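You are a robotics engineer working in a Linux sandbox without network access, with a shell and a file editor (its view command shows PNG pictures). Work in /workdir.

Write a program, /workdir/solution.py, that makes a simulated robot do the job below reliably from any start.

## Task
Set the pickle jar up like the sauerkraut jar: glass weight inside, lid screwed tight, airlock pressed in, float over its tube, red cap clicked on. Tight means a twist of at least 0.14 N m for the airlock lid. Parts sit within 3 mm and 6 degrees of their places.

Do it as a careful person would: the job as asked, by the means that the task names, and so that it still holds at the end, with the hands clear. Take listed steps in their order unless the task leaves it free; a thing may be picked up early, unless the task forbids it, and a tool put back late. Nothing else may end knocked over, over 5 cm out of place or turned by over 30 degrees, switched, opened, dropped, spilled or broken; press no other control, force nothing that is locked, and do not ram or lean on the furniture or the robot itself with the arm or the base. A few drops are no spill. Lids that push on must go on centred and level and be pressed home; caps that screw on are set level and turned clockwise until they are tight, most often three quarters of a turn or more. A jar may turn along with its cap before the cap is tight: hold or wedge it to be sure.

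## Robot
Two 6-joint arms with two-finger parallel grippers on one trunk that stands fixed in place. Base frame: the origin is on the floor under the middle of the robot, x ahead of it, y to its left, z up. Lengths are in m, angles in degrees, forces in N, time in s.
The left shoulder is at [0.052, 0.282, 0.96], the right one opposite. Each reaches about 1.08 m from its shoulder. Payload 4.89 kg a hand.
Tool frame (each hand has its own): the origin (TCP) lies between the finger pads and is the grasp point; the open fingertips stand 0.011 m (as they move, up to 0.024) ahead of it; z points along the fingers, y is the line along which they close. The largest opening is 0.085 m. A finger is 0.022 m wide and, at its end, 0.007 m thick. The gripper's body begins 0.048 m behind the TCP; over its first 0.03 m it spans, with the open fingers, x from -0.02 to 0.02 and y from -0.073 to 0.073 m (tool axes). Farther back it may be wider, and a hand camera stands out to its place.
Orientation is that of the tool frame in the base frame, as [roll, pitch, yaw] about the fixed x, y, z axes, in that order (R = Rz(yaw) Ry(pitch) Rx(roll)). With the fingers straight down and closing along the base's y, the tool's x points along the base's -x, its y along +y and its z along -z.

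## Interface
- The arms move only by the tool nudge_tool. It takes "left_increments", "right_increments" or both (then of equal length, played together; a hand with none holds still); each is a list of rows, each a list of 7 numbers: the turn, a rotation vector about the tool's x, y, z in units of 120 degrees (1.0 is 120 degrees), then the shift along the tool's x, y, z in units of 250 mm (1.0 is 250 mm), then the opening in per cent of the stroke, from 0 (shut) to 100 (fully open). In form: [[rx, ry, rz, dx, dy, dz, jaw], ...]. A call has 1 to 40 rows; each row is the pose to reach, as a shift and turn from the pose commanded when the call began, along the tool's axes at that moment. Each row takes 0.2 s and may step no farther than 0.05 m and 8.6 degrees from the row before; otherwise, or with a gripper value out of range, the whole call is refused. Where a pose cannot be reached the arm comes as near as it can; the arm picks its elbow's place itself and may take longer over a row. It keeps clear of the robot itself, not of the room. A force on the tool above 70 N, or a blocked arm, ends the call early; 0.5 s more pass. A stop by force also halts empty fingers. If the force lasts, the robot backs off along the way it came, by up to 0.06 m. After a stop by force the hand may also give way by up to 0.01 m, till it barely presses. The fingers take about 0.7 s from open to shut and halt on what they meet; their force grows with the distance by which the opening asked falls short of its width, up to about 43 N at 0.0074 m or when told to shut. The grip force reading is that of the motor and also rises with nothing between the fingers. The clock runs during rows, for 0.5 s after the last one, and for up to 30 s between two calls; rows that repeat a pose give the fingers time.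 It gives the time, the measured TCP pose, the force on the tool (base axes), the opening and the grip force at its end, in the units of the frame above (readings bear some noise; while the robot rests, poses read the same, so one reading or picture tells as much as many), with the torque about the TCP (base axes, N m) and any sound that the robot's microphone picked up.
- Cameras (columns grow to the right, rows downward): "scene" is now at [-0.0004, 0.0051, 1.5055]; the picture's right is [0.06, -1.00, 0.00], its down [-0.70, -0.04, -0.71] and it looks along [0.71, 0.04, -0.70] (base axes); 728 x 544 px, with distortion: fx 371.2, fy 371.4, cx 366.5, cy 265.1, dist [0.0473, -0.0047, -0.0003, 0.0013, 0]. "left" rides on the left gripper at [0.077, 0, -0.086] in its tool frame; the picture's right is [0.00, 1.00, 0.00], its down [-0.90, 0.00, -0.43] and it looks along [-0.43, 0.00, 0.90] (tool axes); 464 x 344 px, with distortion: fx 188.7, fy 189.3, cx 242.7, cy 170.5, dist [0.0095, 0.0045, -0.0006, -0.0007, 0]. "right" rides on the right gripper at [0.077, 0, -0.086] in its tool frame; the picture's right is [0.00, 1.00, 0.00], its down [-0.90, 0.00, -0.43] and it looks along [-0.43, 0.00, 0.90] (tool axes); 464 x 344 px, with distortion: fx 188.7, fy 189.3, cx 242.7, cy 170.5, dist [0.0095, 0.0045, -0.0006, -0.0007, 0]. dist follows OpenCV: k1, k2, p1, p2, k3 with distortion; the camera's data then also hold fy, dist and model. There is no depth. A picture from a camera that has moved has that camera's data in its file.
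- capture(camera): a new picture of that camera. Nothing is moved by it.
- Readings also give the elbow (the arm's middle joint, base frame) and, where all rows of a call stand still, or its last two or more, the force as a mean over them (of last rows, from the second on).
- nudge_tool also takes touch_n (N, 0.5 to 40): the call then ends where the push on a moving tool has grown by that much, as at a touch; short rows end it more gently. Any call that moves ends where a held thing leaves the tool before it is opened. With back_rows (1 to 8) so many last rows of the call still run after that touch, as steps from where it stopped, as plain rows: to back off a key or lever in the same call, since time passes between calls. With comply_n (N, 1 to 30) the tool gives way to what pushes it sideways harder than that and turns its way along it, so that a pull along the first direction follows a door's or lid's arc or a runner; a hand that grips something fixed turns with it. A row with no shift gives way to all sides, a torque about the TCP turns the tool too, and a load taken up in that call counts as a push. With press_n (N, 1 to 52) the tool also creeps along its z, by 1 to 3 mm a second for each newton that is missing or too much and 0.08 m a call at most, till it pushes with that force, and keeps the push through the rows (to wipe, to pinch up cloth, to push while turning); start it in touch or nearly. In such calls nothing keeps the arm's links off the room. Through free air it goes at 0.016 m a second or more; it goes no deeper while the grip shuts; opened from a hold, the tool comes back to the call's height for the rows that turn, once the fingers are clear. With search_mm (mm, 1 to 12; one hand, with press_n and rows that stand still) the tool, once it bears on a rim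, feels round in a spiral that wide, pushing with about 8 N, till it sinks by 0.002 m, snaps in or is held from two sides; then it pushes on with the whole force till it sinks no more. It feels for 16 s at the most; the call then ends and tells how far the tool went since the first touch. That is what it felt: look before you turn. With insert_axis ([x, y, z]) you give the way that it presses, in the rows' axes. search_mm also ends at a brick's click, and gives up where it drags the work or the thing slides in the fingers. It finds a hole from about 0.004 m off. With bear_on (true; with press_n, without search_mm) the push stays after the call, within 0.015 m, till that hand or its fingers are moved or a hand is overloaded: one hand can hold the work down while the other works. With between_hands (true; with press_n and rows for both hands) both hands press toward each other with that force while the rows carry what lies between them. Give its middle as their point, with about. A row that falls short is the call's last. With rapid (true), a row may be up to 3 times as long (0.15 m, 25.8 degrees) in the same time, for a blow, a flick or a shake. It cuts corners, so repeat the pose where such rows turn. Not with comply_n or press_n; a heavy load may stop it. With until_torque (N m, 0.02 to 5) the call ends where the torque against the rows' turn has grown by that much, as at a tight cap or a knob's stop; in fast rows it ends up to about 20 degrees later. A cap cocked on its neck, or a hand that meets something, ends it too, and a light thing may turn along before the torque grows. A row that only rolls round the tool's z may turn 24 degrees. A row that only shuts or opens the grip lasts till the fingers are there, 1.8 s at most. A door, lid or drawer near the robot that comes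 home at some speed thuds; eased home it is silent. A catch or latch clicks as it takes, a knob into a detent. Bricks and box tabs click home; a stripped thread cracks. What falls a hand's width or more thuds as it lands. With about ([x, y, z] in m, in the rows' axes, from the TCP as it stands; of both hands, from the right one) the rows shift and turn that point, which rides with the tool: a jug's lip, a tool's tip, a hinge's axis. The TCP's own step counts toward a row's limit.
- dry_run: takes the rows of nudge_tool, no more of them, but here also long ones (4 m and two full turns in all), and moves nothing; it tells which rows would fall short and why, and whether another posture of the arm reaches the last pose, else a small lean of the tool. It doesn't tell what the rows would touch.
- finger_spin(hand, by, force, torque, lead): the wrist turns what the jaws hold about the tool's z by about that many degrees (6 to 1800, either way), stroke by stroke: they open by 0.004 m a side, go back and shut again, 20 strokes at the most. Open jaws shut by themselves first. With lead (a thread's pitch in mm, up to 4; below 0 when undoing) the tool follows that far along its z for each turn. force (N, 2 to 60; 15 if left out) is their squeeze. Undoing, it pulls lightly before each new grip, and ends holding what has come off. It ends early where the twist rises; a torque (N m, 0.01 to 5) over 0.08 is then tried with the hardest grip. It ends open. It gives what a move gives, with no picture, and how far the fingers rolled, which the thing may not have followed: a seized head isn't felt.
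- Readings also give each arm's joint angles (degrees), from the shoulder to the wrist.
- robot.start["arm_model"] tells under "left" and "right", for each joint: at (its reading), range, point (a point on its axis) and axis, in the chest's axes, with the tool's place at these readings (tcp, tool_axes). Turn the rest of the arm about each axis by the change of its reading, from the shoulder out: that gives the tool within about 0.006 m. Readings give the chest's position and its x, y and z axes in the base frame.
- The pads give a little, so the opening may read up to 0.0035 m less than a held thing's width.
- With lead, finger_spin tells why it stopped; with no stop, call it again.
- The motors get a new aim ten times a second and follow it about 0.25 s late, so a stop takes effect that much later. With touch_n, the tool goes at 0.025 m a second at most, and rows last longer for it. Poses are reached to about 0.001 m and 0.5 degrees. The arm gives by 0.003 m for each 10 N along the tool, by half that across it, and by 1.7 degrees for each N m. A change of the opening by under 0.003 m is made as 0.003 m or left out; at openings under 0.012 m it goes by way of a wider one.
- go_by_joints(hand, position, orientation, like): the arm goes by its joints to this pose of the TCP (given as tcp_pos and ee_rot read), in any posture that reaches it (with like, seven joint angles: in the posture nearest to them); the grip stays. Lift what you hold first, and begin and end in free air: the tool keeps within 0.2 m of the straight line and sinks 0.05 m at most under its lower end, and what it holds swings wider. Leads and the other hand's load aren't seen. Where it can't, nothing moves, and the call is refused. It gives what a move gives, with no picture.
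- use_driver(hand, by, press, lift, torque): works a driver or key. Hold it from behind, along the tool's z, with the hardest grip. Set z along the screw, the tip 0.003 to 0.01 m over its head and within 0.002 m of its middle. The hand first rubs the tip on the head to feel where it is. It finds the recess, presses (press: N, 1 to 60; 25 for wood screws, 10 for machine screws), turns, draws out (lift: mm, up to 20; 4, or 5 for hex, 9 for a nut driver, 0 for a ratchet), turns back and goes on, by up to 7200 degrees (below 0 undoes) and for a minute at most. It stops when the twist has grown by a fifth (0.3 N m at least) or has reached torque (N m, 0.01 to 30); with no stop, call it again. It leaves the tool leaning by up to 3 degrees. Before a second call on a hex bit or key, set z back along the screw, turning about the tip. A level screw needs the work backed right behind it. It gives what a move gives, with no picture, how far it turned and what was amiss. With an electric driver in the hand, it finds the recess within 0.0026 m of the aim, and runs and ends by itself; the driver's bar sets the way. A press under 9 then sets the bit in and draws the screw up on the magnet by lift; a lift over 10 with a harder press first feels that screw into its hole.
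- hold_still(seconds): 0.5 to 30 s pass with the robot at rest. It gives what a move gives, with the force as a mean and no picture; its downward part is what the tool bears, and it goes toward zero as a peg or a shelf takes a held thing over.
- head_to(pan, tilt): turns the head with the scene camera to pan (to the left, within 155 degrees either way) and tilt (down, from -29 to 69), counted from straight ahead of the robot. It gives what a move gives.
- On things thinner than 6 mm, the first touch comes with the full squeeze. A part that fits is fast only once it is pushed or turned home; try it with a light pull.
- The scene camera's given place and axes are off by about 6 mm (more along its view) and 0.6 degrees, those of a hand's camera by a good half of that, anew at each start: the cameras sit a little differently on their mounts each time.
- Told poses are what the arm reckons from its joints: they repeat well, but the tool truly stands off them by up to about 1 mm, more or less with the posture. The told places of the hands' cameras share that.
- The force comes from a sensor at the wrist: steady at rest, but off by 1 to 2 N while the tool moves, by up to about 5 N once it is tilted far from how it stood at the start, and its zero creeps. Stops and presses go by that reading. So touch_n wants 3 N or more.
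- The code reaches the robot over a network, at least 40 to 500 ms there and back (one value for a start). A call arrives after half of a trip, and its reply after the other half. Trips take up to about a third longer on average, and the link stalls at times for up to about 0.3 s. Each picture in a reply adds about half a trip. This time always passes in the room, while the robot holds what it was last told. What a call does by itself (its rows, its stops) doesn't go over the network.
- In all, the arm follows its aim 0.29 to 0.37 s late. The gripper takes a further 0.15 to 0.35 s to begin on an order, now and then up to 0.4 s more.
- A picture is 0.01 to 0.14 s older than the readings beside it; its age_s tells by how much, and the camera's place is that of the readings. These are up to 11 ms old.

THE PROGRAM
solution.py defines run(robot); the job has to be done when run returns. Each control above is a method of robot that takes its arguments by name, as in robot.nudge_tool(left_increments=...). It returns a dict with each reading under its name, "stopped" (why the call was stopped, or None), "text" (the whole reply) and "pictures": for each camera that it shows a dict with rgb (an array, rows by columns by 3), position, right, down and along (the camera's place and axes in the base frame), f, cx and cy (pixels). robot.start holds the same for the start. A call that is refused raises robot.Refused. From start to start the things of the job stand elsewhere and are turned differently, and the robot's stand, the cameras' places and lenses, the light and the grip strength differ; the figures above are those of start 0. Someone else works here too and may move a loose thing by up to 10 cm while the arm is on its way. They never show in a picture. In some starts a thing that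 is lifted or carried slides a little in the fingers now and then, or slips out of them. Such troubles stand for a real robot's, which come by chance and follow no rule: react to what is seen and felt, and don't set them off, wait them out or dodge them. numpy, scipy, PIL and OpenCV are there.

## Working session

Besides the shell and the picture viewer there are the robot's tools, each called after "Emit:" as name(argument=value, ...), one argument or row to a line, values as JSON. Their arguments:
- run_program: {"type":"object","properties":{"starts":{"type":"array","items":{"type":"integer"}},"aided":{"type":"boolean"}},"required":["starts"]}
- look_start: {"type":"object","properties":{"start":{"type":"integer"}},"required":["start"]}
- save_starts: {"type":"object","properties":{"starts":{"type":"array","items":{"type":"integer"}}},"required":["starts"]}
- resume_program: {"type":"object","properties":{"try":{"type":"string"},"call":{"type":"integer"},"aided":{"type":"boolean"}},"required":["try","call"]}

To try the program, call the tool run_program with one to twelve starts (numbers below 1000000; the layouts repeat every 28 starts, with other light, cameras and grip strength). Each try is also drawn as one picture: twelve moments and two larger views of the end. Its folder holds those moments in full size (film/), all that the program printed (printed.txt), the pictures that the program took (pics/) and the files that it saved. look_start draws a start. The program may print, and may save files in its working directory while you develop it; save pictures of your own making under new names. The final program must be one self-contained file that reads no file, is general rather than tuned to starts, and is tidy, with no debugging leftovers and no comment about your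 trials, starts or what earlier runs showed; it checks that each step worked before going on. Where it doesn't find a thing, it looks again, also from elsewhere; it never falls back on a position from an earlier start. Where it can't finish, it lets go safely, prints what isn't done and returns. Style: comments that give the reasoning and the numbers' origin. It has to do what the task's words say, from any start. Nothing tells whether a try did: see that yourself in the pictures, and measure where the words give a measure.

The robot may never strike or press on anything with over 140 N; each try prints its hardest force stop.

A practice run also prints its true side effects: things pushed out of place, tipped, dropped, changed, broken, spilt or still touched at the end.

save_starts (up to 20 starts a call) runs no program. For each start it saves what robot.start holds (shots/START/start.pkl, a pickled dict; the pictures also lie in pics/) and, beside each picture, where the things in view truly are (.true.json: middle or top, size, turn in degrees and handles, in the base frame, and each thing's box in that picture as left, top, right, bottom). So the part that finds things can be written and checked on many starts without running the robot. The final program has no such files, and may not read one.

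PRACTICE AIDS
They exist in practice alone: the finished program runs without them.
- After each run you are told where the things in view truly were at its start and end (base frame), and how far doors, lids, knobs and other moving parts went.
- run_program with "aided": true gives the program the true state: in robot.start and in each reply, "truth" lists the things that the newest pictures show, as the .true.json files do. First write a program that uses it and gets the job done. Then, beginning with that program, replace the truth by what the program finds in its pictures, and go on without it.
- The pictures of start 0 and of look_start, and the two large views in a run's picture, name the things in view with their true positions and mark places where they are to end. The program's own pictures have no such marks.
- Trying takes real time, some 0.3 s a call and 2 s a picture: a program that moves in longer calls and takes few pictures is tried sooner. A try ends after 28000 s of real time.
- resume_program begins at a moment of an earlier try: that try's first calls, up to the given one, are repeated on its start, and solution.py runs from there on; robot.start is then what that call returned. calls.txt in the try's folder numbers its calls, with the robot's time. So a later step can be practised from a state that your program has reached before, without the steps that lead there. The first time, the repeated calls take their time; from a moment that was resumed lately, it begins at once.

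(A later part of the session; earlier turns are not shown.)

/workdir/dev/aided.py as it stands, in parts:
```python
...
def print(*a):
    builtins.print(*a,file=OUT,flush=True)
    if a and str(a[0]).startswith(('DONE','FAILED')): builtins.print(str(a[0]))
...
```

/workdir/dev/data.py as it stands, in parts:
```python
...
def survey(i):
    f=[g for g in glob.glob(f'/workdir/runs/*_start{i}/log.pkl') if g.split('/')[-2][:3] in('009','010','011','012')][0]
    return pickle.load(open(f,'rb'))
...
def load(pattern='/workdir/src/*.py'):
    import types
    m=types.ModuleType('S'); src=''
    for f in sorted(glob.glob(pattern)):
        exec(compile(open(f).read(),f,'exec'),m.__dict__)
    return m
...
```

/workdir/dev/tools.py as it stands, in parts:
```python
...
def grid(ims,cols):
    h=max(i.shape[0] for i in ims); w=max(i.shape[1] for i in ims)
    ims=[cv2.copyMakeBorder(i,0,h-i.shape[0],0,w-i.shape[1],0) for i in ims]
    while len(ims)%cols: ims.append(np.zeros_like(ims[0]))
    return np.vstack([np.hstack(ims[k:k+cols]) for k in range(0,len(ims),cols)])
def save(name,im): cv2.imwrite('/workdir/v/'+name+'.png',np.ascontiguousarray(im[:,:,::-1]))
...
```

```bash
cd /workdir && cat src/30_plan.py src/40_hand.py
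```

```text
# ---------------------------------------------------------------- planning

# For each part: its width where it is held, and the lowest level on it that a finger may reach
# while it stands upright. That is over the weight's disc, over the table for lid and cap, and
# high on the float so that most of it can go into the airlock before it is let go.
HOLDS = {"weight": (0.018, 0.013), "lid": (0.074, 0.003), "airlock": (0.035, 0.045),
         "float": (0.023, 0.034), "cap": (0.041, 0.0015)}
# Height over the table of the rim that each part has to pass on its way to its seat.
RIMS = {"weight": 0.126, "lid": 0.126, "airlock": 0.146, "float": 0.215, "cap": 0.214}
FLOAT_DROP = 0.184  # the float is let go here: over the tube's end, the fingers 3 mm over the rim
HOVER = 0.020  # a part waits this far over its rim for a last look
LOOK_HEIGHT = 0.055  # the open hand waits this far over its grip for a last look
RELEASE = 0.008  # how much wider than a part the fingers open to let it go
HEADINGS = np.arange(-180.0, 180.0, 10.0)


class Grip:
    """One way to take a part: hand, tool pose, the part's width there and the opening on the way."""

    def __init__(self, side, p, R, width, opening, thing, cost):
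        self.side, self.p, self.R, self.width, self.opening = side, p, R, width, opening
        self.thing, self.held, self.cost = thing, thing.seen_from(p, R), cost

    def onto(self, thing):
        """The tool pose of the same grip on the part at another place on the table."""
        turn = spin((thing.heading - self.thing.heading) * UP) if thing.lying else np.eye(3)
        return thing.middle + turn @ (self.p - self.thing.middle), turn @ self.R


def tilt_for(held):
    """The tool's tilt at which the part that it holds stands upright."""
    return math.degrees(math.atan2(-held.axis[0], -held.axis[2]))


def corner_drop(tilt):
    """How far a pad's lowest corner lies under the middle of its square end."""
    return PAD * (abs(math.cos(math.radians(tilt))) + abs(math.sin(math.radians(tilt))))


def pose_costs(side, p, R, gap, things, rises, own=()):
    """What it costs to go straight down onto each tool pose; infinite where it can't be done.

    The pads need 1.5 mm beside other things and the hand 6 mm, as places are known to about
    1 mm; the links need 12 mm, as their model is rough. More room than that is cheaper, and so
    are a bent elbow and a bent wrist. The things in own are those that the pads work on.
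    """
    raised = p[:, None] + np.array(rises)[:, None] * UP
    q = joints_for(side, raised, R[:, None])
    costs = np.full(len(p), np.inf)
    ok = in_range(q).all(-1)
    if not ok.any():
        return costs
    raised, q, R = raised[ok], q[ok], R[ok, None]
    pads = room_for(placed(pad_spheres(gap), raised, R), things, floor=-np.inf).min(-1) - 0.0015
    hand = placed(hand_spheres(gap), raised, R)
    body = np.minimum(room_for(hand, things) - 0.006, room_for(hand, own, floor=-np.inf) + 0.002).min(-1)
    links = room_for(arm_spheres(side, q), [*things, *own]).min(-1) - 0.012
    cost = (3 * np.exp(-pads / 0.003) + 1.5 * np.exp(-body / 0.006) + 1.5 * np.exp(-links / 0.012)
            + np.exp(-(q[..., 2].min(-1) - JOINT_LOW[2]) / 10) + (abs(q[:, 0, 4] - 90) / 70) ** 2
            + 0.3 * (q[:, 0, 5] / 170) ** 2)
    costs[ok] = np.where(np.min([pads, body, links], axis=0) > 0, cost, np.inf)
    return costs


def upright_grips(thing, tilt, headings=HEADINGS):
    """Tool poses that take a standing part as low as the fingers may.

    The part's axis runs through the middle of the pads' square ends, which gives a long line
    of contact at any tilt.
    """
    width, lowest = HOLDS[thing.kind]
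    R = attitude(headings, tilt)
    return thing.origin + (lowest + corner_drop(tilt)) * UP - (fingertip(width) - PAD) * R[..., 2], R


def lying_grips(thing, tilt, level, width):
    """Tool poses that take a part on its side at a level of its axis, rolled a little if need be."""
    R = frame(thing.axis, UP) @ attitude(np.array([0, 10, -10, 20, -20]) + (180 if tilt > 0 else 0), tilt)
    p = thing.origin + level * thing.axis - (fingertip(width) - PAD) * R[..., 2]
    outward = -unit(R[..., 2] - dot(R[..., 2], thing.axis)[:, None] * thing.axis)
    low = placed(pad_spheres(width + 0.006), p, R)[..., 2].min(-1)
    shift = np.maximum(TABLE + 0.0025 - low, 0) / outward[:, 2]
    keep = shift < 0.007  # farther out, the pads would miss the part's widest line
    return (p + shift[:, None] * outward)[keep], R[keep]


def grip_families(thing, to_seat):
    """Width and tool poses of each way to hold a part, be it to seat it or only to move it."""
    width, lowest = HOLDS[thing.kind]
    if not thing.lying:
        return [(width, *upright_grips(thing, tilt)) for tilt in (0, 12, -12, 24, -24, 36, -36, -48)]
    families = []
    for tilt in (sign * t for t in ((40, 50, 60, 75, 90) if to_seat else (60, 75, 90, 105, 120)) for sign in (1, -1)):
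        if thing.kind != "airlock":
            holds = [(lowest + corner_drop(tilt) if to_seat else thing.length / 2, width)]
        elif to_seat:
            holds = [(level, width) for level in (0.040, 0.050, 0.060, 0.070, 0.078)]
        else:  # hard by the drying block, only an end or the stem can be got at
            holds = [(level, width) for level in (0.022, 0.035, 0.050, 0.065, 0.080)]
            holds.append((0.013 - corner_drop(tilt), STEM))
        families += [(across, *lying_grips(thing, tilt, level, across)) for level, across in holds]
    return families


def grips(thing, side, things, to_seat):
    """The cheapest grip of each family for one hand."""
    for width, p, R in grip_families(thing, to_seat):
        options = []
        # Narrower jaws fit between things but leave less room for error about the part.
        for play, dearer in ((0.016, 0.0), (0.010, 0.3), (0.006, 1.0)):
            opening = min(width + play, FULLY_OPEN)
            costs = pose_costs(side, p, R, opening, things, (0, 0.015, 0.035, LOOK_HEIGHT), [thing])
            costs += dearer + 4 * abs(R[:, 2, 1]) + 0.6 * (R[:, 2, 2] + 1)
            if np.isfinite(costs).any():
                best = np.argmin(costs)
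                options.append(Grip(side, p[best], R[best], width, opening, thing, costs[best]))
        if options:
            grip = min(options, key=lambda option: option.cost)
            if thing.kind == "airlock":  # held near its middle, it pivots least in the fingers
                grip.cost += min(1.0, ((grip.held.origin @ grip.held.axis + 0.045) / 0.03) ** 2)
            yield grip


def seat_pose(held, origin, heading):
    """Tool poses at which the held part stands upright with its lower end at origin."""
    R = attitude(heading, tilt_for(held))
    return origin - R @ held.origin, R


def split_stack(jar, things):
    """The things that are not on the jar's axis, and those that are."""
    stack = [thing for thing in things if norm((thing.origin - jar.origin)[:2]) < 0.01]
    return [thing for thing in things if thing not in stack], stack


def seat_costs(held, side, jar, things):
    """What it costs to bring the held part down onto the jar, for each of HEADINGS."""
    kind, tilt = held.kind, tilt_for(held)
    if abs(tilt) > 95:
        return np.full(len(HEADINGS), np.inf)
    lowest = FLOAT_DROP if kind == "float" else SEATS[kind]
    travel = RIMS[kind] + HOVER - lowest
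    p, R = seat_pose(held, jar.origin + lowest * UP, HEADINGS)
    others, stack = split_stack(jar, things)
    costs = pose_costs(side, p, R, HOLDS[kind][0] + RELEASE, others, (0, travel / 2, travel + 0.01), stack)
    return costs + (tilt / 70) ** 2


def best_transfer(thing, jar, around):
    """The cheapest grip from which the same hand can seat the part, or None.

    around holds, for each side, the other things that are in that hand's way.
    """
    options = [grip for side in MIRROR for grip in grips(thing, side, around[side], True)]
    for grip in options:
        grip.cost += seat_costs(grip.held, grip.side, jar, around[grip.side]).min()
    return min((grip for grip in options if np.isfinite(grip.cost)), key=lambda grip: grip.cost, default=None)


def best_move(grip, spots, jar, around):
    """Where to lay a part down again so that it can be taken well; spots are free, the best first."""
    best, least = None, np.inf
    for spot in spots:
        for turn in (0, 45, -45, 90, -90, 135, -135, 180) if grip.thing.lying else (0,):
            there = grip.thing.moved(spot, turn)
            p, R = grip.onto(there)
            cost = pose_costs(grip.side, p[None], R[None], grip.opening, around[grip.side], (0, LOOK_HEIGHT))[0]
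            onward = best_transfer(there, jar, around) if cost < least else None
            if onward and cost + onward.cost < least:
                best, least = there, cost + onward.cost
        if least < 2.0:  # as good as a part that lies well from the start
            break
    return best, least


def best_stroke(lid, around):
    """Hand, tilt and first and last heading of the longest easy clockwise turn of the lid on the jar."""
    best, most = None, -np.inf
    for side in MIRROR:
        others, stack = split_stack(lid, around[side])
        for tilt in (0, 12, -12, 24, -24):
            p, R = upright_grips(lid, tilt, HEADINGS[::-1])
            easy = pose_costs(side, p, R, FULLY_OPEN, others, (-0.006, 0.02, 0.04), stack) < 2.5
            roll = joints_for(side, p, R)[:, 5]
            for first in np.flatnonzero(easy):
                run = (first + np.arange(len(easy))) % len(easy)
                jumps = np.abs(np.diff(roll[run], prepend=roll[first])) > 45  # the wrist's stop
                sweep = 10 * (np.argmax(np.append(~easy[run] | jumps, True)) - 1)
                if sweep >= 30 and min(sweep, 240) - 4 * abs(tilt) > most:
                    heading = HEADINGS[::-1][first]
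                    best, most = (side, tilt, heading, heading - sweep), min(sweep, 240) - 4 * abs(tilt)
    if best is None:
        raise Trouble("neither hand has room to turn the lid")
    return best


def leg(side, start, end, step):
    """Tool poses from start to end: a straight line, turning as the joints would, eased at both ends."""
    (p0, R0), (p1, R1) = start, end
    q0, q1 = joints_for(side, p0, R0), joints_for(side, p1, R1)
    axes = arm_pose(side, q0 + np.linspace(0, 1, 9)[:, None] * (q1 - q0))[1]
    turn = np.degrees((Rotation.from_matrix(axes[1:]) * Rotation.from_matrix(axes[:-1]).inv()).magnitude())
    # Easing makes the middle 1.5 times as fast as the mean; a row may turn 8.6 degrees.
    count = max(2, math.ceil(1.5 * max(norm(p1 - p0) / step, 8 * turn.max() / 7.5)))
    t = np.arange(1, count + 1)[:, None] / count
    t = t * t * (3 - 2 * t)
    return p0 + t * (p1 - p0), arm_pose(side, q0 + t * (q1 - q0))[1]


def route(side, start, goal, gap, things, held=None):
    """The corners of the shortest clear way from start to goal, through raised and drawn-in poses."""
    tool = np.concatenate([pad_spheres(gap), hand_spheres(gap)] + ([held.spheres()] if held else []))

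    def room(p, R):
        q = joints_for(side, p, R)
        clear = np.minimum(room_for(placed(tool, p, R), things), room_for(arm_spheres(side, q), things))
        return q, np.where(np.isnan(clear), -1.0, clear)

    nodes = [start, goal]
    for p, R in (start, goal):
        inward = unit((ARM_BASE * MIRROR[side] - p) * [1, 1, 0])
        nodes += [(p + rise * UP + pull * inward, R) for rise in (0, 0.04, 0.09, 0.15, 0.22, 0.30)
                  for pull in (0, 0.07, 0.16, 0.28) if rise or pull]
    q, clear = room(np.array([p for p, _ in nodes]), np.array([R for _, R in nodes]))
    usable = [0, 1] + [i for i in range(2, len(nodes)) if in_range(q[i]) and clear[i] > 0.015]
    if np.isnan(q[:2]).any():
        raise Trouble("the hand can't reach there")

    def passable(a, b):
        p, R = leg(side, nodes[a], nodes[b], 0.02)
        along, free = room(p, R)
        # 20 mm of room on the way, but less near an end that is itself close to something.
        need = np.minimum(0.02, np.min([clear[i] - 0.002 + 0.25 * norm(p - nodes[i][0]) for i in (0, 1)], axis=0))
        slack = np.array([3, 3, 8, 3, 8, 3])
        return (np.all((along > np.minimum(JOINT_LOW - slack, q[0] - 1)) & (along < np.maximum(JOINT_HIGH + slack, q[0] + 1)))
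                and abs(np.diff(along, axis=0)).max() < 25 and np.all(free >= need))

    # Dijkstra's search, which checks a leg only when it is about to use it. Each corner costs
    # a little, and a part is carried low and by a short way, in case it should slip.
    queue, before = [(0.0, 0, 0)], {}
    while queue:
        cost, node, parent = heapq.heappop(queue)
        if node in before or (node and not passable(parent, node)):
            continue
        before[node] = parent
        if node == 1:
            way = [1]
            while before[way[0]]:
                way.insert(0, before[way[0]])
            return [nodes[i] for i in way]
        for other in usable:
            if other not in before:
                length = norm(nodes[other][0] - nodes[node][0]) + 0.0003 * abs(q[other] - q[node]).max()
                heapq.heappush(queue, (cost + length + 0.02, other, node))
    raise Trouble("there is no clear way for the hand")


# ---------------------------------------------------------------- the hands

class Hand:
    """One arm: its latest readings, the part it holds (in the tool frame) and its basic moves."""

    def __init__(self, robot, side):
        self.robot, self.side = robot, side
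        self.held, self.width, self.snapped = None, 0.0, False
        self.read(robot.start)
        self.opening = min(self.gap, FULLY_OPEN)
        self.unloaded = self.force, self.torque

    def read(self, reply):
        self.p = np.array(reply[self.side + "_tcp_pos"])
        self.R = Rotation.from_euler("xyz", reply[self.side + "_ee_rot"], degrees=True).as_matrix()
        self.force = np.array(reply[self.side + "_wrist_force"])
        self.torque = np.array(reply[self.side + "_wrist_torque"])
        self.gap = reply[self.side + "_finger_gap"]

    @property
    def part(self):
        """The held part in the base frame."""
        return self.held.carried(self.p, self.R)

    @property
    def push(self):
        """The force with which the tool bears down, since tare."""
        return self.force[2] - self.unloaded[0][2]

    def twist(self, centre):
        """The torque against a clockwise turn about the vertical through centre, since tare."""
        force, torque = self.force - self.unloaded[0], self.torque - self.unloaded[1]
        return (torque + np.cross(self.p - centre, force))[2]

    def tare(self):
        """Takes the wrist's zero, which changes with the tool's tilt and with time."""
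        self.wait()
        self.unloaded = self.force, self.torque

    def follow(self, places, axes, **options):
        """Plays tool poses as rows. Tells whether a stop asked for in options ended them."""
        places, axes = np.array(places), np.array(axes)
        while len(places):
            turns = Rotation.from_matrix(self.R.T @ axes[:40]).as_rotvec(degrees=True)
            # A rotation vector wraps round at 180 degrees, so such a turn takes two calls.
            count = np.argmax(np.append(norm(turns) > 170, True))
            rows = np.column_stack([turns[:count] / 120, (places[:count] - self.p) @ self.R / 0.25,
                                    np.full(count, 100 * self.opening / FULLY_OPEN)])
            reply = self.robot.nudge_tool(**{self.side + "_increments": rows.tolist()}, **options)
            self.read(reply)
            self.snapped |= bool(re.search(r"heard:.*(snap|click)", reply["text"]))
            stop = reply["stopped"]
            if self.held and self.gap < self.width - 0.005:
                raise Trouble(f"the {self.held.kind} left the fingers")
            if stop and "asked" in stop:
                return True
            if stop or "out of reach" in reply["text"]:
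                raise Trouble(stop or f"the {self.side} arm fell short")
            places, axes = places[count:], axes[count:]
        return False

    def line(self, p, R=None, step=0.015, **options):
        """Goes straight to a pose close by, in rows of at most step."""
        turn = np.zeros(3) if R is None else Rotation.from_matrix(R @ self.R.T).as_rotvec(degrees=True)
        count = max(1, math.ceil(max(norm(p - self.p) / step, norm(turn) / 5)))
        t = np.arange(1, count + 1)[:, None] / count
        return self.follow(self.p + t * (p - self.p), spin(t * turn) @ self.R, **options)

    def settle(self, p, R):
        """Goes to a pose close by and takes out most of what the arm misses it by."""
        for _ in range(3):
            self.line(p, R)
            if norm(p - self.p) < 0.0004 and abs(R - self.R).max() < 0.005:
                break

    def wait(self, rows=3):
        """Stands still, which also gives the force as a mean."""
        self.follow([self.p] * rows, [self.R] * rows)

    def jaws(self, opening):
        self.opening = opening
        self.wait()

    def travel(self, p, R, things):
        step = 0.025 if self.held else 0.045
        for corner in route(self.side, (self.p, self.R), (p, R), max(self.gap, self.opening), things, self.held):
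            self.follow(*leg(self.side, (self.p, self.R), corner, step))

    def lower(self, p, R):
        """Goes down to a pose until it touches something; 4 N is clear of the reading's error."""
        return self.line(p, R, step=0.003, touch_n=4)

    def press(self, most):
        """Bears down harder and harder until a snap is heard, the force is reached or the tool sinks on.

        The arm's give turns each 4 mm asked for into about 7 N, and a part that slides in the
        fingers can't run away under such steps.
        """
        self.snapped, start = False, self.p[2]
        for _ in range(14):
            if self.snapped or self.push > most or start - self.p[2] > 0.005:
                break
            self.follow([self.p - 0.004 * UP] * 3, [self.R] * 3)
        reached = self.push
        self.relieve()
        return reached

    def relieve(self):
        """Takes the push off, so that the tool won't jump when the fingers open."""
        for _ in range(8):
            if self.push < 2.5:
                break
            self.follow([self.p + 0.00045 * self.push * UP] * 3, [self.R] * 3)

    def let_go(self, rise=LOOK_HEIGHT):
        """Opens a little wider than the part and goes straight up."""
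        self.held = None
        self.jaws(min(self.width + RELEASE, FULLY_OPEN))
        self.line(self.p + rise * UP)
```

```bash
cd /workdir && cat src/70_job.py dev/aided.py dev/data.py dev/tools.py
```

```text
# ---------------------------------------------------------------- the job

PARK = np.array([0.42, -0.42, 1.12])  # of the right hand: out of the other's way and the head's view
DEAR = 2.6  # a transfer that costs more is too cramped; the part is laid down elsewhere first


def probes(spacing):
    """Level offsets on a hexagonal net, from the middle outward."""
    net = [spacing * np.array([i + j / 2, j * math.sqrt(3) / 2, 0]) for i in range(-2, 3) for j in range(-2, 3)
           if abs(i + j) <= 2]
    return sorted(net, key=lambda d: (round(norm(d) / spacing, 1), math.atan2(d[1], d[0])))


class Job:
    """What is known of the table, and the steps of the work."""

    def __init__(self, robot):
        self.robot = robot
        self.hands = {side: Hand(robot, side) for side in MIRROR}
        self.things = {}

    def around(self, *but):
        """For each hand, the things in its way."""
        things = [thing for kind, thing in self.things.items() if kind not in but]
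        return {side: things + [Thing("idle hand", PARK * MIRROR[other])]
                for side, other in (("left", "right"), ("right", "left"))}

    def park(self, hand):
        if norm(hand.p - PARK * MIRROR[hand.side]) > 0.01:
            hand.travel(PARK * MIRROR[hand.side], attitude(0, 0), list(self.things.values()))

    def turn_to(self, side):
        """One hand works at a time; the other is parked."""
        self.park(self.hands["left" if side == "right" else "right"])
        return self.hands[side]

    # ---- taking and laying down

    def take(self, kind, choose):
        """Picks a part up with the grip that choose() gives; None if it gives none."""
        for _ in range(4):
            grip = choose()
            if grip is None:
                return None
            hand = self.turn_to(grip.side)
            hand.opening = grip.opening
            hand.travel(grip.p + LOOK_HEIGHT * UP, grip.R, self.around()[grip.side])
            seen = self.look_at(hand, kind)
            if norm(seen.origin - grip.thing.origin) < 0.005 and angle_between(seen.axis, grip.thing.axis) < 6:
                break
        else:
            raise Trouble(f"the {kind} keeps moving")
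        p, R = grip.onto(seen)
        hand.settle(p + (LOOK_HEIGHT - 0.005) * UP, R)
        if hand.lower(p + 0.002 * UP, R):
            raise Trouble(f"the fingers met something on their way to the {kind}")
        hand.settle(p, R)
        self.close_on(hand, kind, grip.width)
        del self.things[kind]
        hand.line(hand.p + 0.03 * UP, step=0.008)
        self.look_in_hand(hand)
        return hand

    def close_on(self, hand, kind, width):
        hand.jaws(0)
        if abs(hand.gap - width) > 0.003:
            raise Trouble(f"the fingers did not close on the {kind}")
        hand.held, hand.width = self.things[kind].seen_from(hand.p, hand.R), hand.gap
        hand.held.origin[1] -= hand.held.middle[1]  # the fingers centre it between them

    def fetch(self, kind):
        """Takes a part so that it can be seated, after laying it down elsewhere if need be."""
        def to_seat():
            grip = best_transfer(self.things[kind], self.things["jar"], self.around(kind))
            return grip if grip and (grip.cost < DEAR or moves) else None

        for moves in range(3):
            hand = self.take(kind, to_seat)
            if hand:
                return hand
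            self.move(kind)
        raise Trouble(f"the {kind} can't be taken so that it reaches the jar")

    def move(self, kind):
        """Lays a part down at a free spot, turned so that it can be taken well."""
        chosen = []

        def to_move():
            thing, around = self.things[kind], self.around(kind)
            options = [grip for side in MIRROR for grip in grips(thing, side, around[side], False)]
            for grip in sorted(options, key=lambda option: option.cost)[:3]:
                there = best_move(grip, self.free_spots(thing), self.things["jar"], around)[0]
                if there:
                    chosen[:] = grip.onto(there)
                    return grip
            raise Trouble(f"there is no way to get at the {kind}")

        hand = self.take(kind, to_move)
        p, R = chosen
        hand.travel(p + 0.03 * UP, R, self.around()[hand.side])
        if not hand.lower(p - 0.006 * UP, R):
            raise Trouble(f"the {kind} did not meet the table")
        self.things[kind] = hand.part
        hand.let_go()
        self.look_at(hand, kind)

    # ---- seating

    def bring(self, hand):
        """Brings the held part over the jar. Gives the tool's pose for each height of the part."""
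        kind = hand.held.kind
        for _ in range(4):
            around = self.around()[hand.side]
            costs = seat_costs(hand.held, hand.side, self.things["jar"], around)
            if np.isinf(costs.min()):
                raise Trouble(f"the {kind} can't reach the jar as it is held")
            heading = HEADINGS[np.argmin(costs)]

            def pose(level, offset=0.0):
                return seat_pose(hand.held, self.things["jar"].origin + level * UP + offset, heading)

            hand.travel(*pose(RIMS[kind] + HOVER), around)
            self.look_over_jar(hand)
            p, R = pose(RIMS[kind] + HOVER)
            if norm(p - hand.p) < 0.004 and angle_between(R[:, 2], hand.R[:, 2]) < 3:
                hand.tare()
                return pose
        raise Trouble(f"the {kind} won't line up with the jar")

    def sink(self, hand, spacing):
        """Lowers the held part into its seat; where it lands on the rim, it tries close by.

        Lifting between the tries, rather than rubbing, keeps the jar from being dragged along.
        """
        kind = hand.held.kind
        pose = self.bring(hand)
        for offset in probes(spacing):
            hand.settle(*pose(RIMS[kind] + 0.003, offset))
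            touched = hand.lower(*pose(SEATS[kind] - 0.006, offset))
            level = hand.part.origin[2] - TABLE
            self.note(kind, offset, level)
            if level < RIMS[kind] - 0.004:
                if not touched or level > SEATS[kind] + 0.009:
                    raise Trouble(f"the {kind} does not rest in its seat")
                self.shift_jar(hand.part.origin)
                self.things[kind] = Thing(kind, self.things["jar"].origin + SEATS[kind] * UP)
                return
        raise Trouble(f"the {kind} finds no way in")

    def shift_jar(self, axis):
        """Notes that the jar, and all that is on it, stands on the vertical through a point."""
        for thing in split_stack(self.things["jar"], self.things.values())[1]:
            thing.origin[:2] = axis[:2]

    def put_weight(self):
        hand = self.fetch("weight")
        self.sink(hand, 0.003)
        hand.let_go()

    def put_lid(self):
        hand = self.fetch("lid")
        self.sink(hand, 0.0015)
        self.things["lid"].origin[2] = hand.part.origin[2]
        hand.let_go(0.04)

    def grip_lid(self):
        """Takes the lid on the jar by its rim. Gives the hand and how far it can turn from there."""
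        side, tilt, first, last = best_stroke(self.things["lid"], self.around())
        hand = self.turn_to(side)
        hand.opening = FULLY_OPEN
        p, R = upright_grips(self.things["lid"], tilt, first)
        hand.travel(p + 0.04 * UP, R, self.around()[side])
        p, R = upright_grips(self.look_at(hand, "lid"), tilt, first)
        hand.settle(p + 0.035 * UP, R)
        hand.tare()
        if hand.lower(p + 0.002 * UP, R):
            raise Trouble("the fingers met the lid")
        hand.settle(p, R)
        self.close_on(hand, "lid", HOLDS["lid"][0])
        return hand, first - last

    def screw_lid(self):
        """Turns the lid clockwise, stroke by stroke, until it resists with well over 0.14 N m.

        The thread runs with 0.04 N m and gets tight after about a turn and a quarter. Bearing
        down with 12 N wedges the jar on the table against about 0.3 N m; beyond that it turns
        along, which spares the thread. The twist is read at rest after each piece of a stroke,
        as a stop by torque would take it off before it could be read.
        """
        turned_by, push, twists = 0.0, 12.0, [0.0]
        while turned_by < 900:
            hand, sweep = self.grip_lid()
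            centre, tight = hand.part.origin, False
            while sweep > 5 and not tight:
                angles = np.arange(5.0, min(sweep, 60 if turned_by < 350 else 20) + 1, 5.0)
                turns = spin(-angles[:, None] * UP)
                hand.follow(centre + turns @ (hand.p - centre), turns @ hand.R,
                            press_n=push, insert_axis=(-UP @ hand.R).tolist())
                turned_by, sweep = turned_by + angles[-1], sweep - angles[-1]
                twists.append(hand.twist(centre))
                tight = twists[-1] > 0.22 or min(twists[-2:]) > 0.18  # the reading is good to 0.03 N m
                if min(twists[-2:]) > 0.10:  # the jar turns along too soon: wedge it harder
                    push = min(push + 4, 24)
                self.note("turn", turned_by, twists[-1], hand.push, hand.part.origin[2] - TABLE)
            hand.relieve()
            self.shift_jar(hand.part.origin)
            self.things["lid"].origin[2] = TABLE + max(SEATS["lid"], hand.part.origin[2] - TABLE)
            hand.let_go(0.04)
            if tight:
                return
        raise Trouble("the lid does not get tight")

    def press_home(self, hand, kind, opening):
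        """Presses on a part's top with the fingertips; push fits take 45 N at the most."""
        top, around = self.things[kind].origin + self.things[kind].length * UP, self.around()[hand.side]
        others, stack = split_stack(self.things["jar"], around)
        options = []
        for tilt in (0, 12, -12, 24, -24):
            R = attitude(HEADINGS, tilt)
            p = top - R @ [PAD * np.sign(tilt), 0, fingertip(opening)]  # the tips' lowest edge
            costs = pose_costs(hand.side, p, R, opening, others, (-0.003, 0.03), stack) + abs(tilt) / 20
            options.append((costs.min(), p[np.argmin(costs)], R[np.argmin(costs)]))
        cost, p, R = min(options, key=lambda option: option[0])
        if np.isinf(cost):
            raise Trouble(f"there is no room to press the {kind} home")
        hand.opening = opening
        hand.travel(p + 0.03 * UP, R, around)
        hand.settle(p + 0.012 * UP, R)
        hand.tare()
        touched = hand.lower(p - 0.004 * UP, R)
        reached = hand.press(48) if touched else 0.0
        home = abs(hand.p[2] - p[2]) < 0.003
        self.note("pressed", kind, touched, reached, hand.snapped, hand.p[2] - p[2])
        hand.line(hand.p + LOOK_HEIGHT * UP)
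        if not (hand.snapped or (reached > 48 and home)):
            raise Trouble(f"the {kind} does not go home")

    def put_airlock(self):
        hand = self.fetch("airlock")
        self.sink(hand, 0.002)
        self.note("press", hand.press(45), hand.snapped)
        hand.let_go()
        if not hand.snapped:
            self.press_home(hand, "airlock", 0.026)

    def put_float(self):
        hand = self.fetch("float")
        pose = self.bring(hand)
        hand.settle(*pose(RIMS["float"] + 0.003))
        if hand.lower(*pose(FLOAT_DROP)):
            raise Trouble("the float does not pass over the tube")
        self.things["float"] = Thing("float", self.things["jar"].origin + SEATS["float"] * UP)
        hand.let_go(0.04)
        self.look_at(hand, "float")

    def put_cap(self):
        hand = self.fetch("cap")
        self.sink(hand, 0.0011)
        self.note("press", hand.press(14), hand.snapped)  # the pads slide on the cap from about 28 N
        hand.let_go(0.03)
        if not hand.snapped:
            self.press_home(hand, "cap", 0.0)


import pickle,traceback
np.set_printoptions(precision=4,suppress=True,linewidth=200)
NAMES={'pickle jar':'jar','glass weight':'weight','airlock lid':'lid','airlock':'airlock','airlock float':'float','airlock cap':'cap','drying block':'block','sauerkraut jar':'sauerkraut','chew tower leaflet':'stand'}
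LOG=[]
import builtins
OUT=open('out.txt','w')
def print(*a):
    builtins.print(*a,file=OUT,flush=True)
    if a and str(a[0]).startswith(('DONE','FAILED')): builtins.print(str(a[0]))
class Spy:
    def __init__(s,r): s.r=r; s.Refused=r.Refused; s.start=dict(r.start); s.last=None
    def __getattr__(s,n):
        def f(**k):
            rep=getattr(s.r,n)(**k)
            if n!='capture':
                s.last=rep
                t=' ; '.join(l for l in rep['text'].split('\n') if l.startswith(('heard','stopped')) and 'asked' not in l)
                if t: print('   [%.0f] %s'%(rep['t'],t[:200]))
            return rep
        return f
class Aided(Job):
    def note(self,*a): print('  ',*[round(float(x),4) if isinstance(x,float) else x for x in a])
    def snap(self,hand,tag):
        rep=self.robot.capture(camera=hand.side if hand else 'scene'); cam=hand.side if hand else 'scene'
        LOG.append(dict(tag=tag,cam=cam,pic=rep['pictures'][cam],truth=rep.get('truth'),poses={s:(h.p.copy(),h.R.copy(),h.gap) for s,h in self.hands.items()},
            held=(hand.held.kind,hand.held.origin.copy(),hand.held.axes.copy()) if hand and hand.held else None,things={k:(t.origin.copy(),t.axes.copy()) for k,t in self.things.items()}))
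        return {NAMES[t['name']]:t for t in rep['truth'] if t['name'] in NAMES}
    def thing(self,k,t):
        c=np.array(t['centre']); Rz=spin([0,0,t['yaw']])
        if k=='airlock' and t['tilt']>60:
            ax=self.things[k].axis if k in self.things else -Rz[:,0]; ax=unit(ax*[1,1,0]); c[2]=0.7575
            return Thing(k,c-0.043*ax,frame(ax,UP))
        if t['tilt']>5: raise SystemError(f'{k} is tilted {t}')
        return Thing(k,[c[0],c[1],t['foot_top_z'][0]],Rz)
    def survey(self):
        for h in self.hands.values(): self.park(h)
        T=self.snap(None,'scene')
        for k in ('jar','weight','lid','airlock','float','cap'): self.things[k]=self.thing(k,T[k])
        self.things.update(fixed_for(self.things['jar']))
    def free_spots(self,thing):
        sk=self.things['sauerkraut']; X,Y=np.meshgrid(np.arange(-0.33,0.1,0.02),np.arange(-0.03,0.5,0.02))
        P=sk.origin+np.stack([X.ravel(),Y.ravel(),0*X.ravel()+0.017],-1)@(sk.axes@spin([0,0,90])).T
        clear=np.min([t.distance(P) for t in self.things.values() if t.kind!=thing.kind],0)
        rank=-3*np.minimum(clear,0.11)+0.5*norm(P-thing.middle)+3*np.maximum(P[:,0]-0.8,0); sp=[]
        for j in np.argsort(rank):
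            if clear[j]>0.06 and all(norm(P[j]-q)>0.08 for q in sp): sp.append(P[j])
        return sp[:4]
    def look_at(self,hand,kind):
        T=self.snap(hand,'at '+kind)
        if kind not in T: T=self.snap(None,'scene')
        old=self.things[kind]; new=self.things[kind]=self.thing(kind,T[kind])
        if norm(old.origin-new.origin)>0.003: print('   MOVED',kind,new.origin-old.origin)
        return new
    def close_on(self,hand,kind,width):
        self.snap(hand,'before '+kind); print('grip',kind,hand.side,'tilt %.0f'%tilt_for(self.things[kind].seen_from(hand.p,hand.R)),'w',width)
        super().close_on(hand,kind,width)
    def slide(self,hand,T):
        k=hand.held.kind
        if k in T:
            d=hand.R.T@(T[k]['centre']-hand.part.middle); dt=T[k]['tilt']-angle_between(hand.part.axis,UP)
            if norm(d)>0.002 or abs(dt)>2: print('   SLID',k,d,'tilt %.0f'%dt)
            d[1]=0
            if norm(d)>0.0015: hand.held.origin+=d
    def look_in_hand(self,hand): self.slide(hand,self.snap(hand,'held '+hand.held.kind))
    def look_over_jar(self,hand):
        p,R=hand.p,hand.R
        if in_range(joints_for(hand.side,p+0.05*UP,R)):
            hand.line(p+0.05*UP); self.snap(hand,'high '+hand.held.kind); hand.line(p,R)
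        T=self.snap(hand,'over '+hand.held.kind); self.slide(hand,T)
        if 'jar' in T:
            d=(T['jar']['centre']-self.things['jar'].origin)[:2]
            if norm(d)>0.002: print('   JAR MOVED',d)
            self.shift_jar(np.array(T['jar']['centre']))
def run(robot):
    job=Aided(Spy(robot))
    try:
        job.survey()
        for step in (job.put_weight,job.put_lid,job.screw_lid,job.put_airlock,job.put_float,job.put_cap):
            for attempt in range(2):
                try:
                    step(); break
                except Trouble as e:
                    print('TROUBLE',step.__name__,e)
                    h=[h for h in job.hands.values() if norm(h.p-PARK*MIRROR[h.side])>0.02][0]
                    print('   hand',h.p,h.gap, h.held and h.part.origin)
                    T=job.snap(h,'trouble')
                    if h.held and h.gap>h.width-0.005: raise
                    k=step.__name__.split('_')[1]
                    h.held=None; h.jaws(0.085 if k=='lid' else 0.06); h.line(h.p+0.05*UP); T.update(job.snap(h,'trouble2'))
                    job.park(h); T.update(job.snap(None,'scene')); print('   now',T.get(k))
                    if k=='airlock' and k not in job.things or attempt: raise
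                    job.things[k]=job.thing(k,T[k])
        for h in job.hands.values():
            if norm(h.p-PARK*MIRROR[h.side])>0.02: job.snap(h,'end')
            job.park(h)
        T=job.snap(None,'scene'); print('DONE',{k:((np.array(T[k]['centre'])-T['jar']['centre'])*1000).round().astype(int).tolist()+[T[k]['tilt']] for k in SEATS if k in T})
    except Exception as e:
        print('FAILED',repr(e)[:300]); 
        if not isinstance(e,(Trouble,SystemError)): print(traceback.format_exc())
    pickle.dump(LOG,open('log.pkl','wb'))
import pickle,glob,sys,numpy as np
sys.path.insert(0,'/workdir/dev')
from tools import *
def survey(i):
    f=[g for g in glob.glob(f'/workdir/runs/*_start{i}/log.pkl') if g.split('/')[-2][:3] in('009','010','011','012')][0]
    return pickle.load(open(f,'rb'))
def alltruth(i):
    T=truth(i)
    for e in survey(i):
        for t in e['truth'] or []: T[t['name']]=t
    return T
def load(pattern='/workdir/src/*.py'):
    import types
    m=types.ModuleType('S'); src=''
    for f in sorted(glob.glob(pattern)):
        exec(compile(open(f).read(),f,'exec'),m.__dict__)
    return m
NAMES={'pickle jar':'jar','glass weight':'weight','airlock lid':'lid','airlock':'airlock','airlock float':'float','airlock cap':'cap','drying block':'block','sauerkraut jar':'sauerkraut','chew tower leaflet':'stand'}
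def thing_of(S,t):
    k=NAMES[t['name']]; c=np.array(t['centre']); yaw=t['yaw']; Rz=S.spin([0,0,yaw])
    if k=='stand': return S.Thing(k,[c[0],c[1],0.74],S.spin([0,0,yaw-90]))
    if k=='airlock' and t['tilt']>60:
        ax=-Rz[:,0]; c[2]=0.7575
        return S.Thing(k,c-0.043*ax,S.frame(ax,S.UP))
    return S.Thing(k,[c[0],c[1],t['foot_top_z'][0]],Rz)
def world(S,i):
    T=alltruth(i); W={NAMES[n]:thing_of(S,t) for n,t in T.items() if n in NAMES}
    if 'stand' not in W:
        s=W['sauerkraut']; W['stand']=S.Thing('stand',s.origin+[-0.109,0.56,0])
    return W
import pickle,json,numpy as np,cv2
np.set_printoptions(precision=4,suppress=True,linewidth=200)
def start(i): return pickle.load(open(f'/workdir/shots/{i}/start.pkl','rb'))
def truth(i):
    th={}
    for c in ('scene','left','right'):
        for t in json.load(open(f'/workdir/shots/{i}/pics/000_{c}.true.json'))['things']: th[t['name']]=t
    return th
def proj(pic,P):
    q=(np.asarray(P)-pic['position'])@np.array([pic['right'],pic['down'],pic['along']]).T
    z=np.maximum(q[...,2],1e-3);x=q[...,0]/z;y=q[...,1]/z
    k1,k2,p1,p2,k3=pic['dist'];r=np.minimum(x*x+y*y,4);g=1+r*(k1+r*(k2+r*k3))
    return np.stack([pic['f']*(x*g+2*p1*x*y+p2*(r+2*x*x))+pic['cx'],pic['fy']*(y*g+p1*(r+2*y*y)+2*p2*x*y)+pic['cy']],-1)
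def ortho(pic,z,x0,x1,y0,y1,res):
    X,Y=np.meshgrid(np.arange(x1,x0,-res),np.arange(y1,y0,-res),indexing='ij')
    uv=proj(pic,np.stack([X,Y,0*X+z],-1)).astype(np.float32)
    return cv2.remap(pic['rgb'],uv[...,0],uv[...,1],cv2.INTER_LINEAR)
def grid(ims,cols):
    h=max(i.shape[0] for i in ims); w=max(i.shape[1] for i in ims)
    ims=[cv2.copyMakeBorder(i,0,h-i.shape[0],0,w-i.shape[1],0) for i in ims]
    while len(ims)%cols: ims.append(np.zeros_like(ims[0]))
    return np.vstack([np.hstack(ims[k:k+cols]) for k in range(0,len(ims),cols)])
def save(name,im): cv2.imwrite('/workdir/v/'+name+'.png',np.ascontiguousarray(im[:,:,::-1]))
def zoom(pic,c,half,n=460,up=(0,0,1),pts=None):
    "virtual camera looking at c; the window is +-half m at c"
    c=np.array(c,float);a=c-pic['position'];a/=np.linalg.norm(a)
    up=np.array(up,float)
    if abs(a@up)>0.98: up=np.array([1.,0,0])
    r=np.cross(a,up);r/=np.linalg.norm(r);d=np.cross(a,r)
    g=(np.arange(n)-(n-1)/2)/(n/2)*half
    P=c+g[None,:,None]*r+g[:,None,None]*d
    uv=proj(pic,P).astype(np.float32)
    im=cv2.remap(pic['rgb'],uv[...,0],uv[...,1],cv2.INTER_CUBIC)
    if pts is not None:
        v=np.asarray(pts).reshape(-1,3)-pic['position'];v=v*(np.linalg.norm(c-pic['position'])/(v@a))[:,None]
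        for x,y in zip(v@r,v@d):
            x=int(round(x/half*n/2+(n-1)/2));y=int(round(y/half*n/2+(n-1)/2))
            if 0<=x<n and 0<=y<n: im[y:y+2,x:x+2]=(0,255,255)
    return im
```

```bash
cd /workdir && cat > /tmp/a.py <<'E'
import sys; sys.path.insert(0,'dev')
from data import *
ims=[]
for i in (0,9,17):
    L=survey(i)
    print([ (e.get('tag'),e['cam']) for e in L], L[0].keys())
    ims+= [cv2.resize(e['pic']['rgb'],(400,297),interpolation=cv2.INTER_AREA) for e in L]
save('a',grid(ims,5))
L=pickle.load(open('runs/021_start1/log.pkl','rb'))
print([(e['tag'],e['cam']) for e in L])
save('b',grid([cv2.resize(e['pic']['rgb'],(348,258),interpolation=cv2.INTER_AREA) for e in L if e['cam']!='scene' and not e['tag'].startswith('high')],5))
E
python3 /tmp/a.py; cat dev/fixed.py | head -8; cat dev/meas.py; ls runs
```

```text
[('near', 'right'), ('far', 'right'), ('near', 'left'), ('far', 'left'), ('scene', 'scene')] dict_keys(['tag', 'cam', 'pic', 'truth', 'poses'])
[('near', 'right'), ('far', 'right'), ('near', 'left'), ('far', 'left'), ('scene', 'scene')] dict_keys(['tag', 'cam', 'pic', 'truth', 'poses'])
[('near', 'right'), ('far', 'right'), ('near', 'left'), ('far', 'left'), ('scene', 'scene')] dict_keys(['tag', 'cam', 'pic', 'truth', 'poses'])
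[('scene', 'scene'), ('at weight', 'left'), ('before weight', 'left'), ('held weight', 'left'), ('high weight', 'left'), ('over weight', 'left'), ('at lid', 'right'), ('before lid', 'right'), ('held lid', 'right'), ('high lid', 'right'), ('over lid', 'right'), ('at lid', 'right'), ('before lid', 'right'), ('at lid', 'right'), ('before lid', 'right'), ('at airlock', 'right'), ('before airlock', 'right'), ('held airlock', 'right'), ('high airlock', 'right'), ('over airlock', 'right'), ('at float', 'right'), ('before float', 'right'), ('held float', 'right'), ('high float', 'right'), ('over float', 'right'), ('at float', 'right'), ('at cap', 'right'), ('before cap', 'right'), ('held cap', 'right'), ('high cap', 'right'), ('over cap', 'right'), ('end', 'right'), ('scene', 'scene')]
FIXED=[
([0.798, 0.128], {'block': ([0.79, -0.05, 0.74], -90.0), 'sauerkraut': ([0.99, -0.03, 0.74], -90.0), 'stand': ([0.881, 0.53, 0.74], 0.0)}),
([0.858, -0.04], {'block': ([0.84, -0.15, 0.74], -90.0), 'sauerkraut': ([1.04, -0.13, 0.74], -90.0), 'stand': ([0.931, 0.43, 0.74], 0.0)}),
([0.887, 0.11], {'block': ([0.84, 0.0, 0.74], -90.0), 'sauerkraut': ([1.04, 0.02, 0.74], -90.0), 'stand': ([0.931, 0.58, 0.74], 0.0)}),
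([0.815, 0.112], {'block': ([0.84, 0.0, 0.74], -90.0), 'sauerkraut': ([1.04, 0.02, 0.74], -90.0), 'stand': ([0.931, 0.58, 0.74], 0.0)}),
([0.767, 0.078], {'block': ([0.89, -0.15, 0.74], -90.0), 'sauerkraut': ([1.09, -0.13, 0.74], -90.0), 'stand': ([0.981, 0.43, 0.74], 0.0)}),
([0.78, 0.018], {'block': ([0.89, -0.05, 0.74], -90.0), 'sauerkraut': ([1.09, -0.03, 0.74], -90.0), 'stand': ([0.981, 0.53, 0.74], 0.0)}),
([0.946, 0.24], {'block': ([0.89, 0.05, 0.74], -90.0), 'sauerkraut': ([1.09, 0.07, 0.74], -90.0), 'stand': ([0.981, 0.63, 0.74], 0.0)}),
from tools import *
from scipy.spatial.transform import Rotation as Rot
from scipy.ndimage import map_coordinates
from scipy.optimize import minimize
def fixcam(pic,e):
    p=dict(pic);A=np.array([pic['right'],pic['down'],pic['along']])
    p['position']=pic['position']+A.T@e[:3]/1000
    A=Rot.from_rotvec(np.radians(e[3:6])).as_matrix().T@A
    p['right'],p['down'],p['along']=A;return p
def tensor(pic,s):
    k=('J',s)
    if k not in pic:
        im=cv2.GaussianBlur(np.log(pic['rgb'].astype(np.float32)+30),(0,0),s)
        gx=cv2.Sobel(im,-1,1,0)/8;gy=cv2.Sobel(im,-1,0,1)/8
        pic[k]=np.concatenate([gx,gy],2)
    return pic[k]
def frame(a):
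    a=np.array(a,float);u=np.cross(a,[0.3,0.9,0.1]);u/=np.linalg.norm(u);return u,np.cross(a,u)
def circle(cam,o,a,r,z,side='all',n=60):
    u,v=frame(a);t=np.linspace(0,2*np.pi,n,endpoint=False)
    rad=np.cos(t)[:,None]*u+np.sin(t)[:,None]*v;P=o+z*np.array(a)+r*rad;T=np.cross(a,rad)
    f=((cam-P)*rad).sum(1)
    m=np.ones(n,bool) if side=='all' else f>0 if side=='near' else f<0
    return P[m],T[m]
def sides(cam,o,a,r,z0,z1,n=12):
    a=np.array(a,float);w=cam-o;w=w-(w@a)*a;d=np.linalg.norm(w);w/=d;s=np.cross(a,w);c=min(r/d,1)
    P=[o+z*a+r*(c*w+k*np.sqrt(1-c*c)*s) for k in(-1,1) for z in np.linspace(z0,z1,n)]
    return np.array(P),np.tile(a,(2*n,1))
def strength(pic,P,T,s):
    uv=proj(pic,P);t=proj(pic,P+1e-4*T)-uv;t/=np.linalg.norm(t,axis=1)[:,None]+1e-12
    J=tensor(pic,s);g=np.stack([map_coordinates(J[...,k],[uv[:,1],uv[:,0]],order=1) for k in range(6)],1)
    return np.linalg.norm(g[:,:3]*t[:,1:2]-g[:,3:]*t[:,0:1],axis=1)
def fit(fun,x0,scales=(2.5,1.2,0.7)):
    x=np.array(x0,float)
    for s in scales:
        def cost(x):
            return -sum(np.sqrt(strength(p,P,T,s)+0.002).mean() for p,P,T in fun(x) if len(P))
        r=minimize(cost,x,method='Nelder-Mead',options=dict(initial_simplex=np.vstack([x,x+np.eye(len(x))*0.3*s]),xatol=0.01,fatol=1e-5,maxfev=3000,adaptive=True));x=r.x
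    return x
003_start0
004_start0
005_start0
006_start0
007_start0
008_start0
009_start9
010_start0
010_start1
010_start10
010_start11
010_start12
010_start2
010_start3
010_start4
010_start5
010_start6
010_start7
010_start8
011_start13
011_start14
011_start15
011_start16
011_start17
011_start18
011_start19
011_start20
011_start21
011_start22
011_start23
011_start24
012_start25
012_start26
012_start27
013_start0
014_start0
015_start0
016_start12
017_start12
018_start12
019_start15
020_start13
020_start15
020_start20
020_start22
020_start6
020_start7
021_start1
021_start10
021_start14
021_start17
021_start18
021_start19
021_start2
021_start20
021_start23
021_start24
021_start4
021_start9
```

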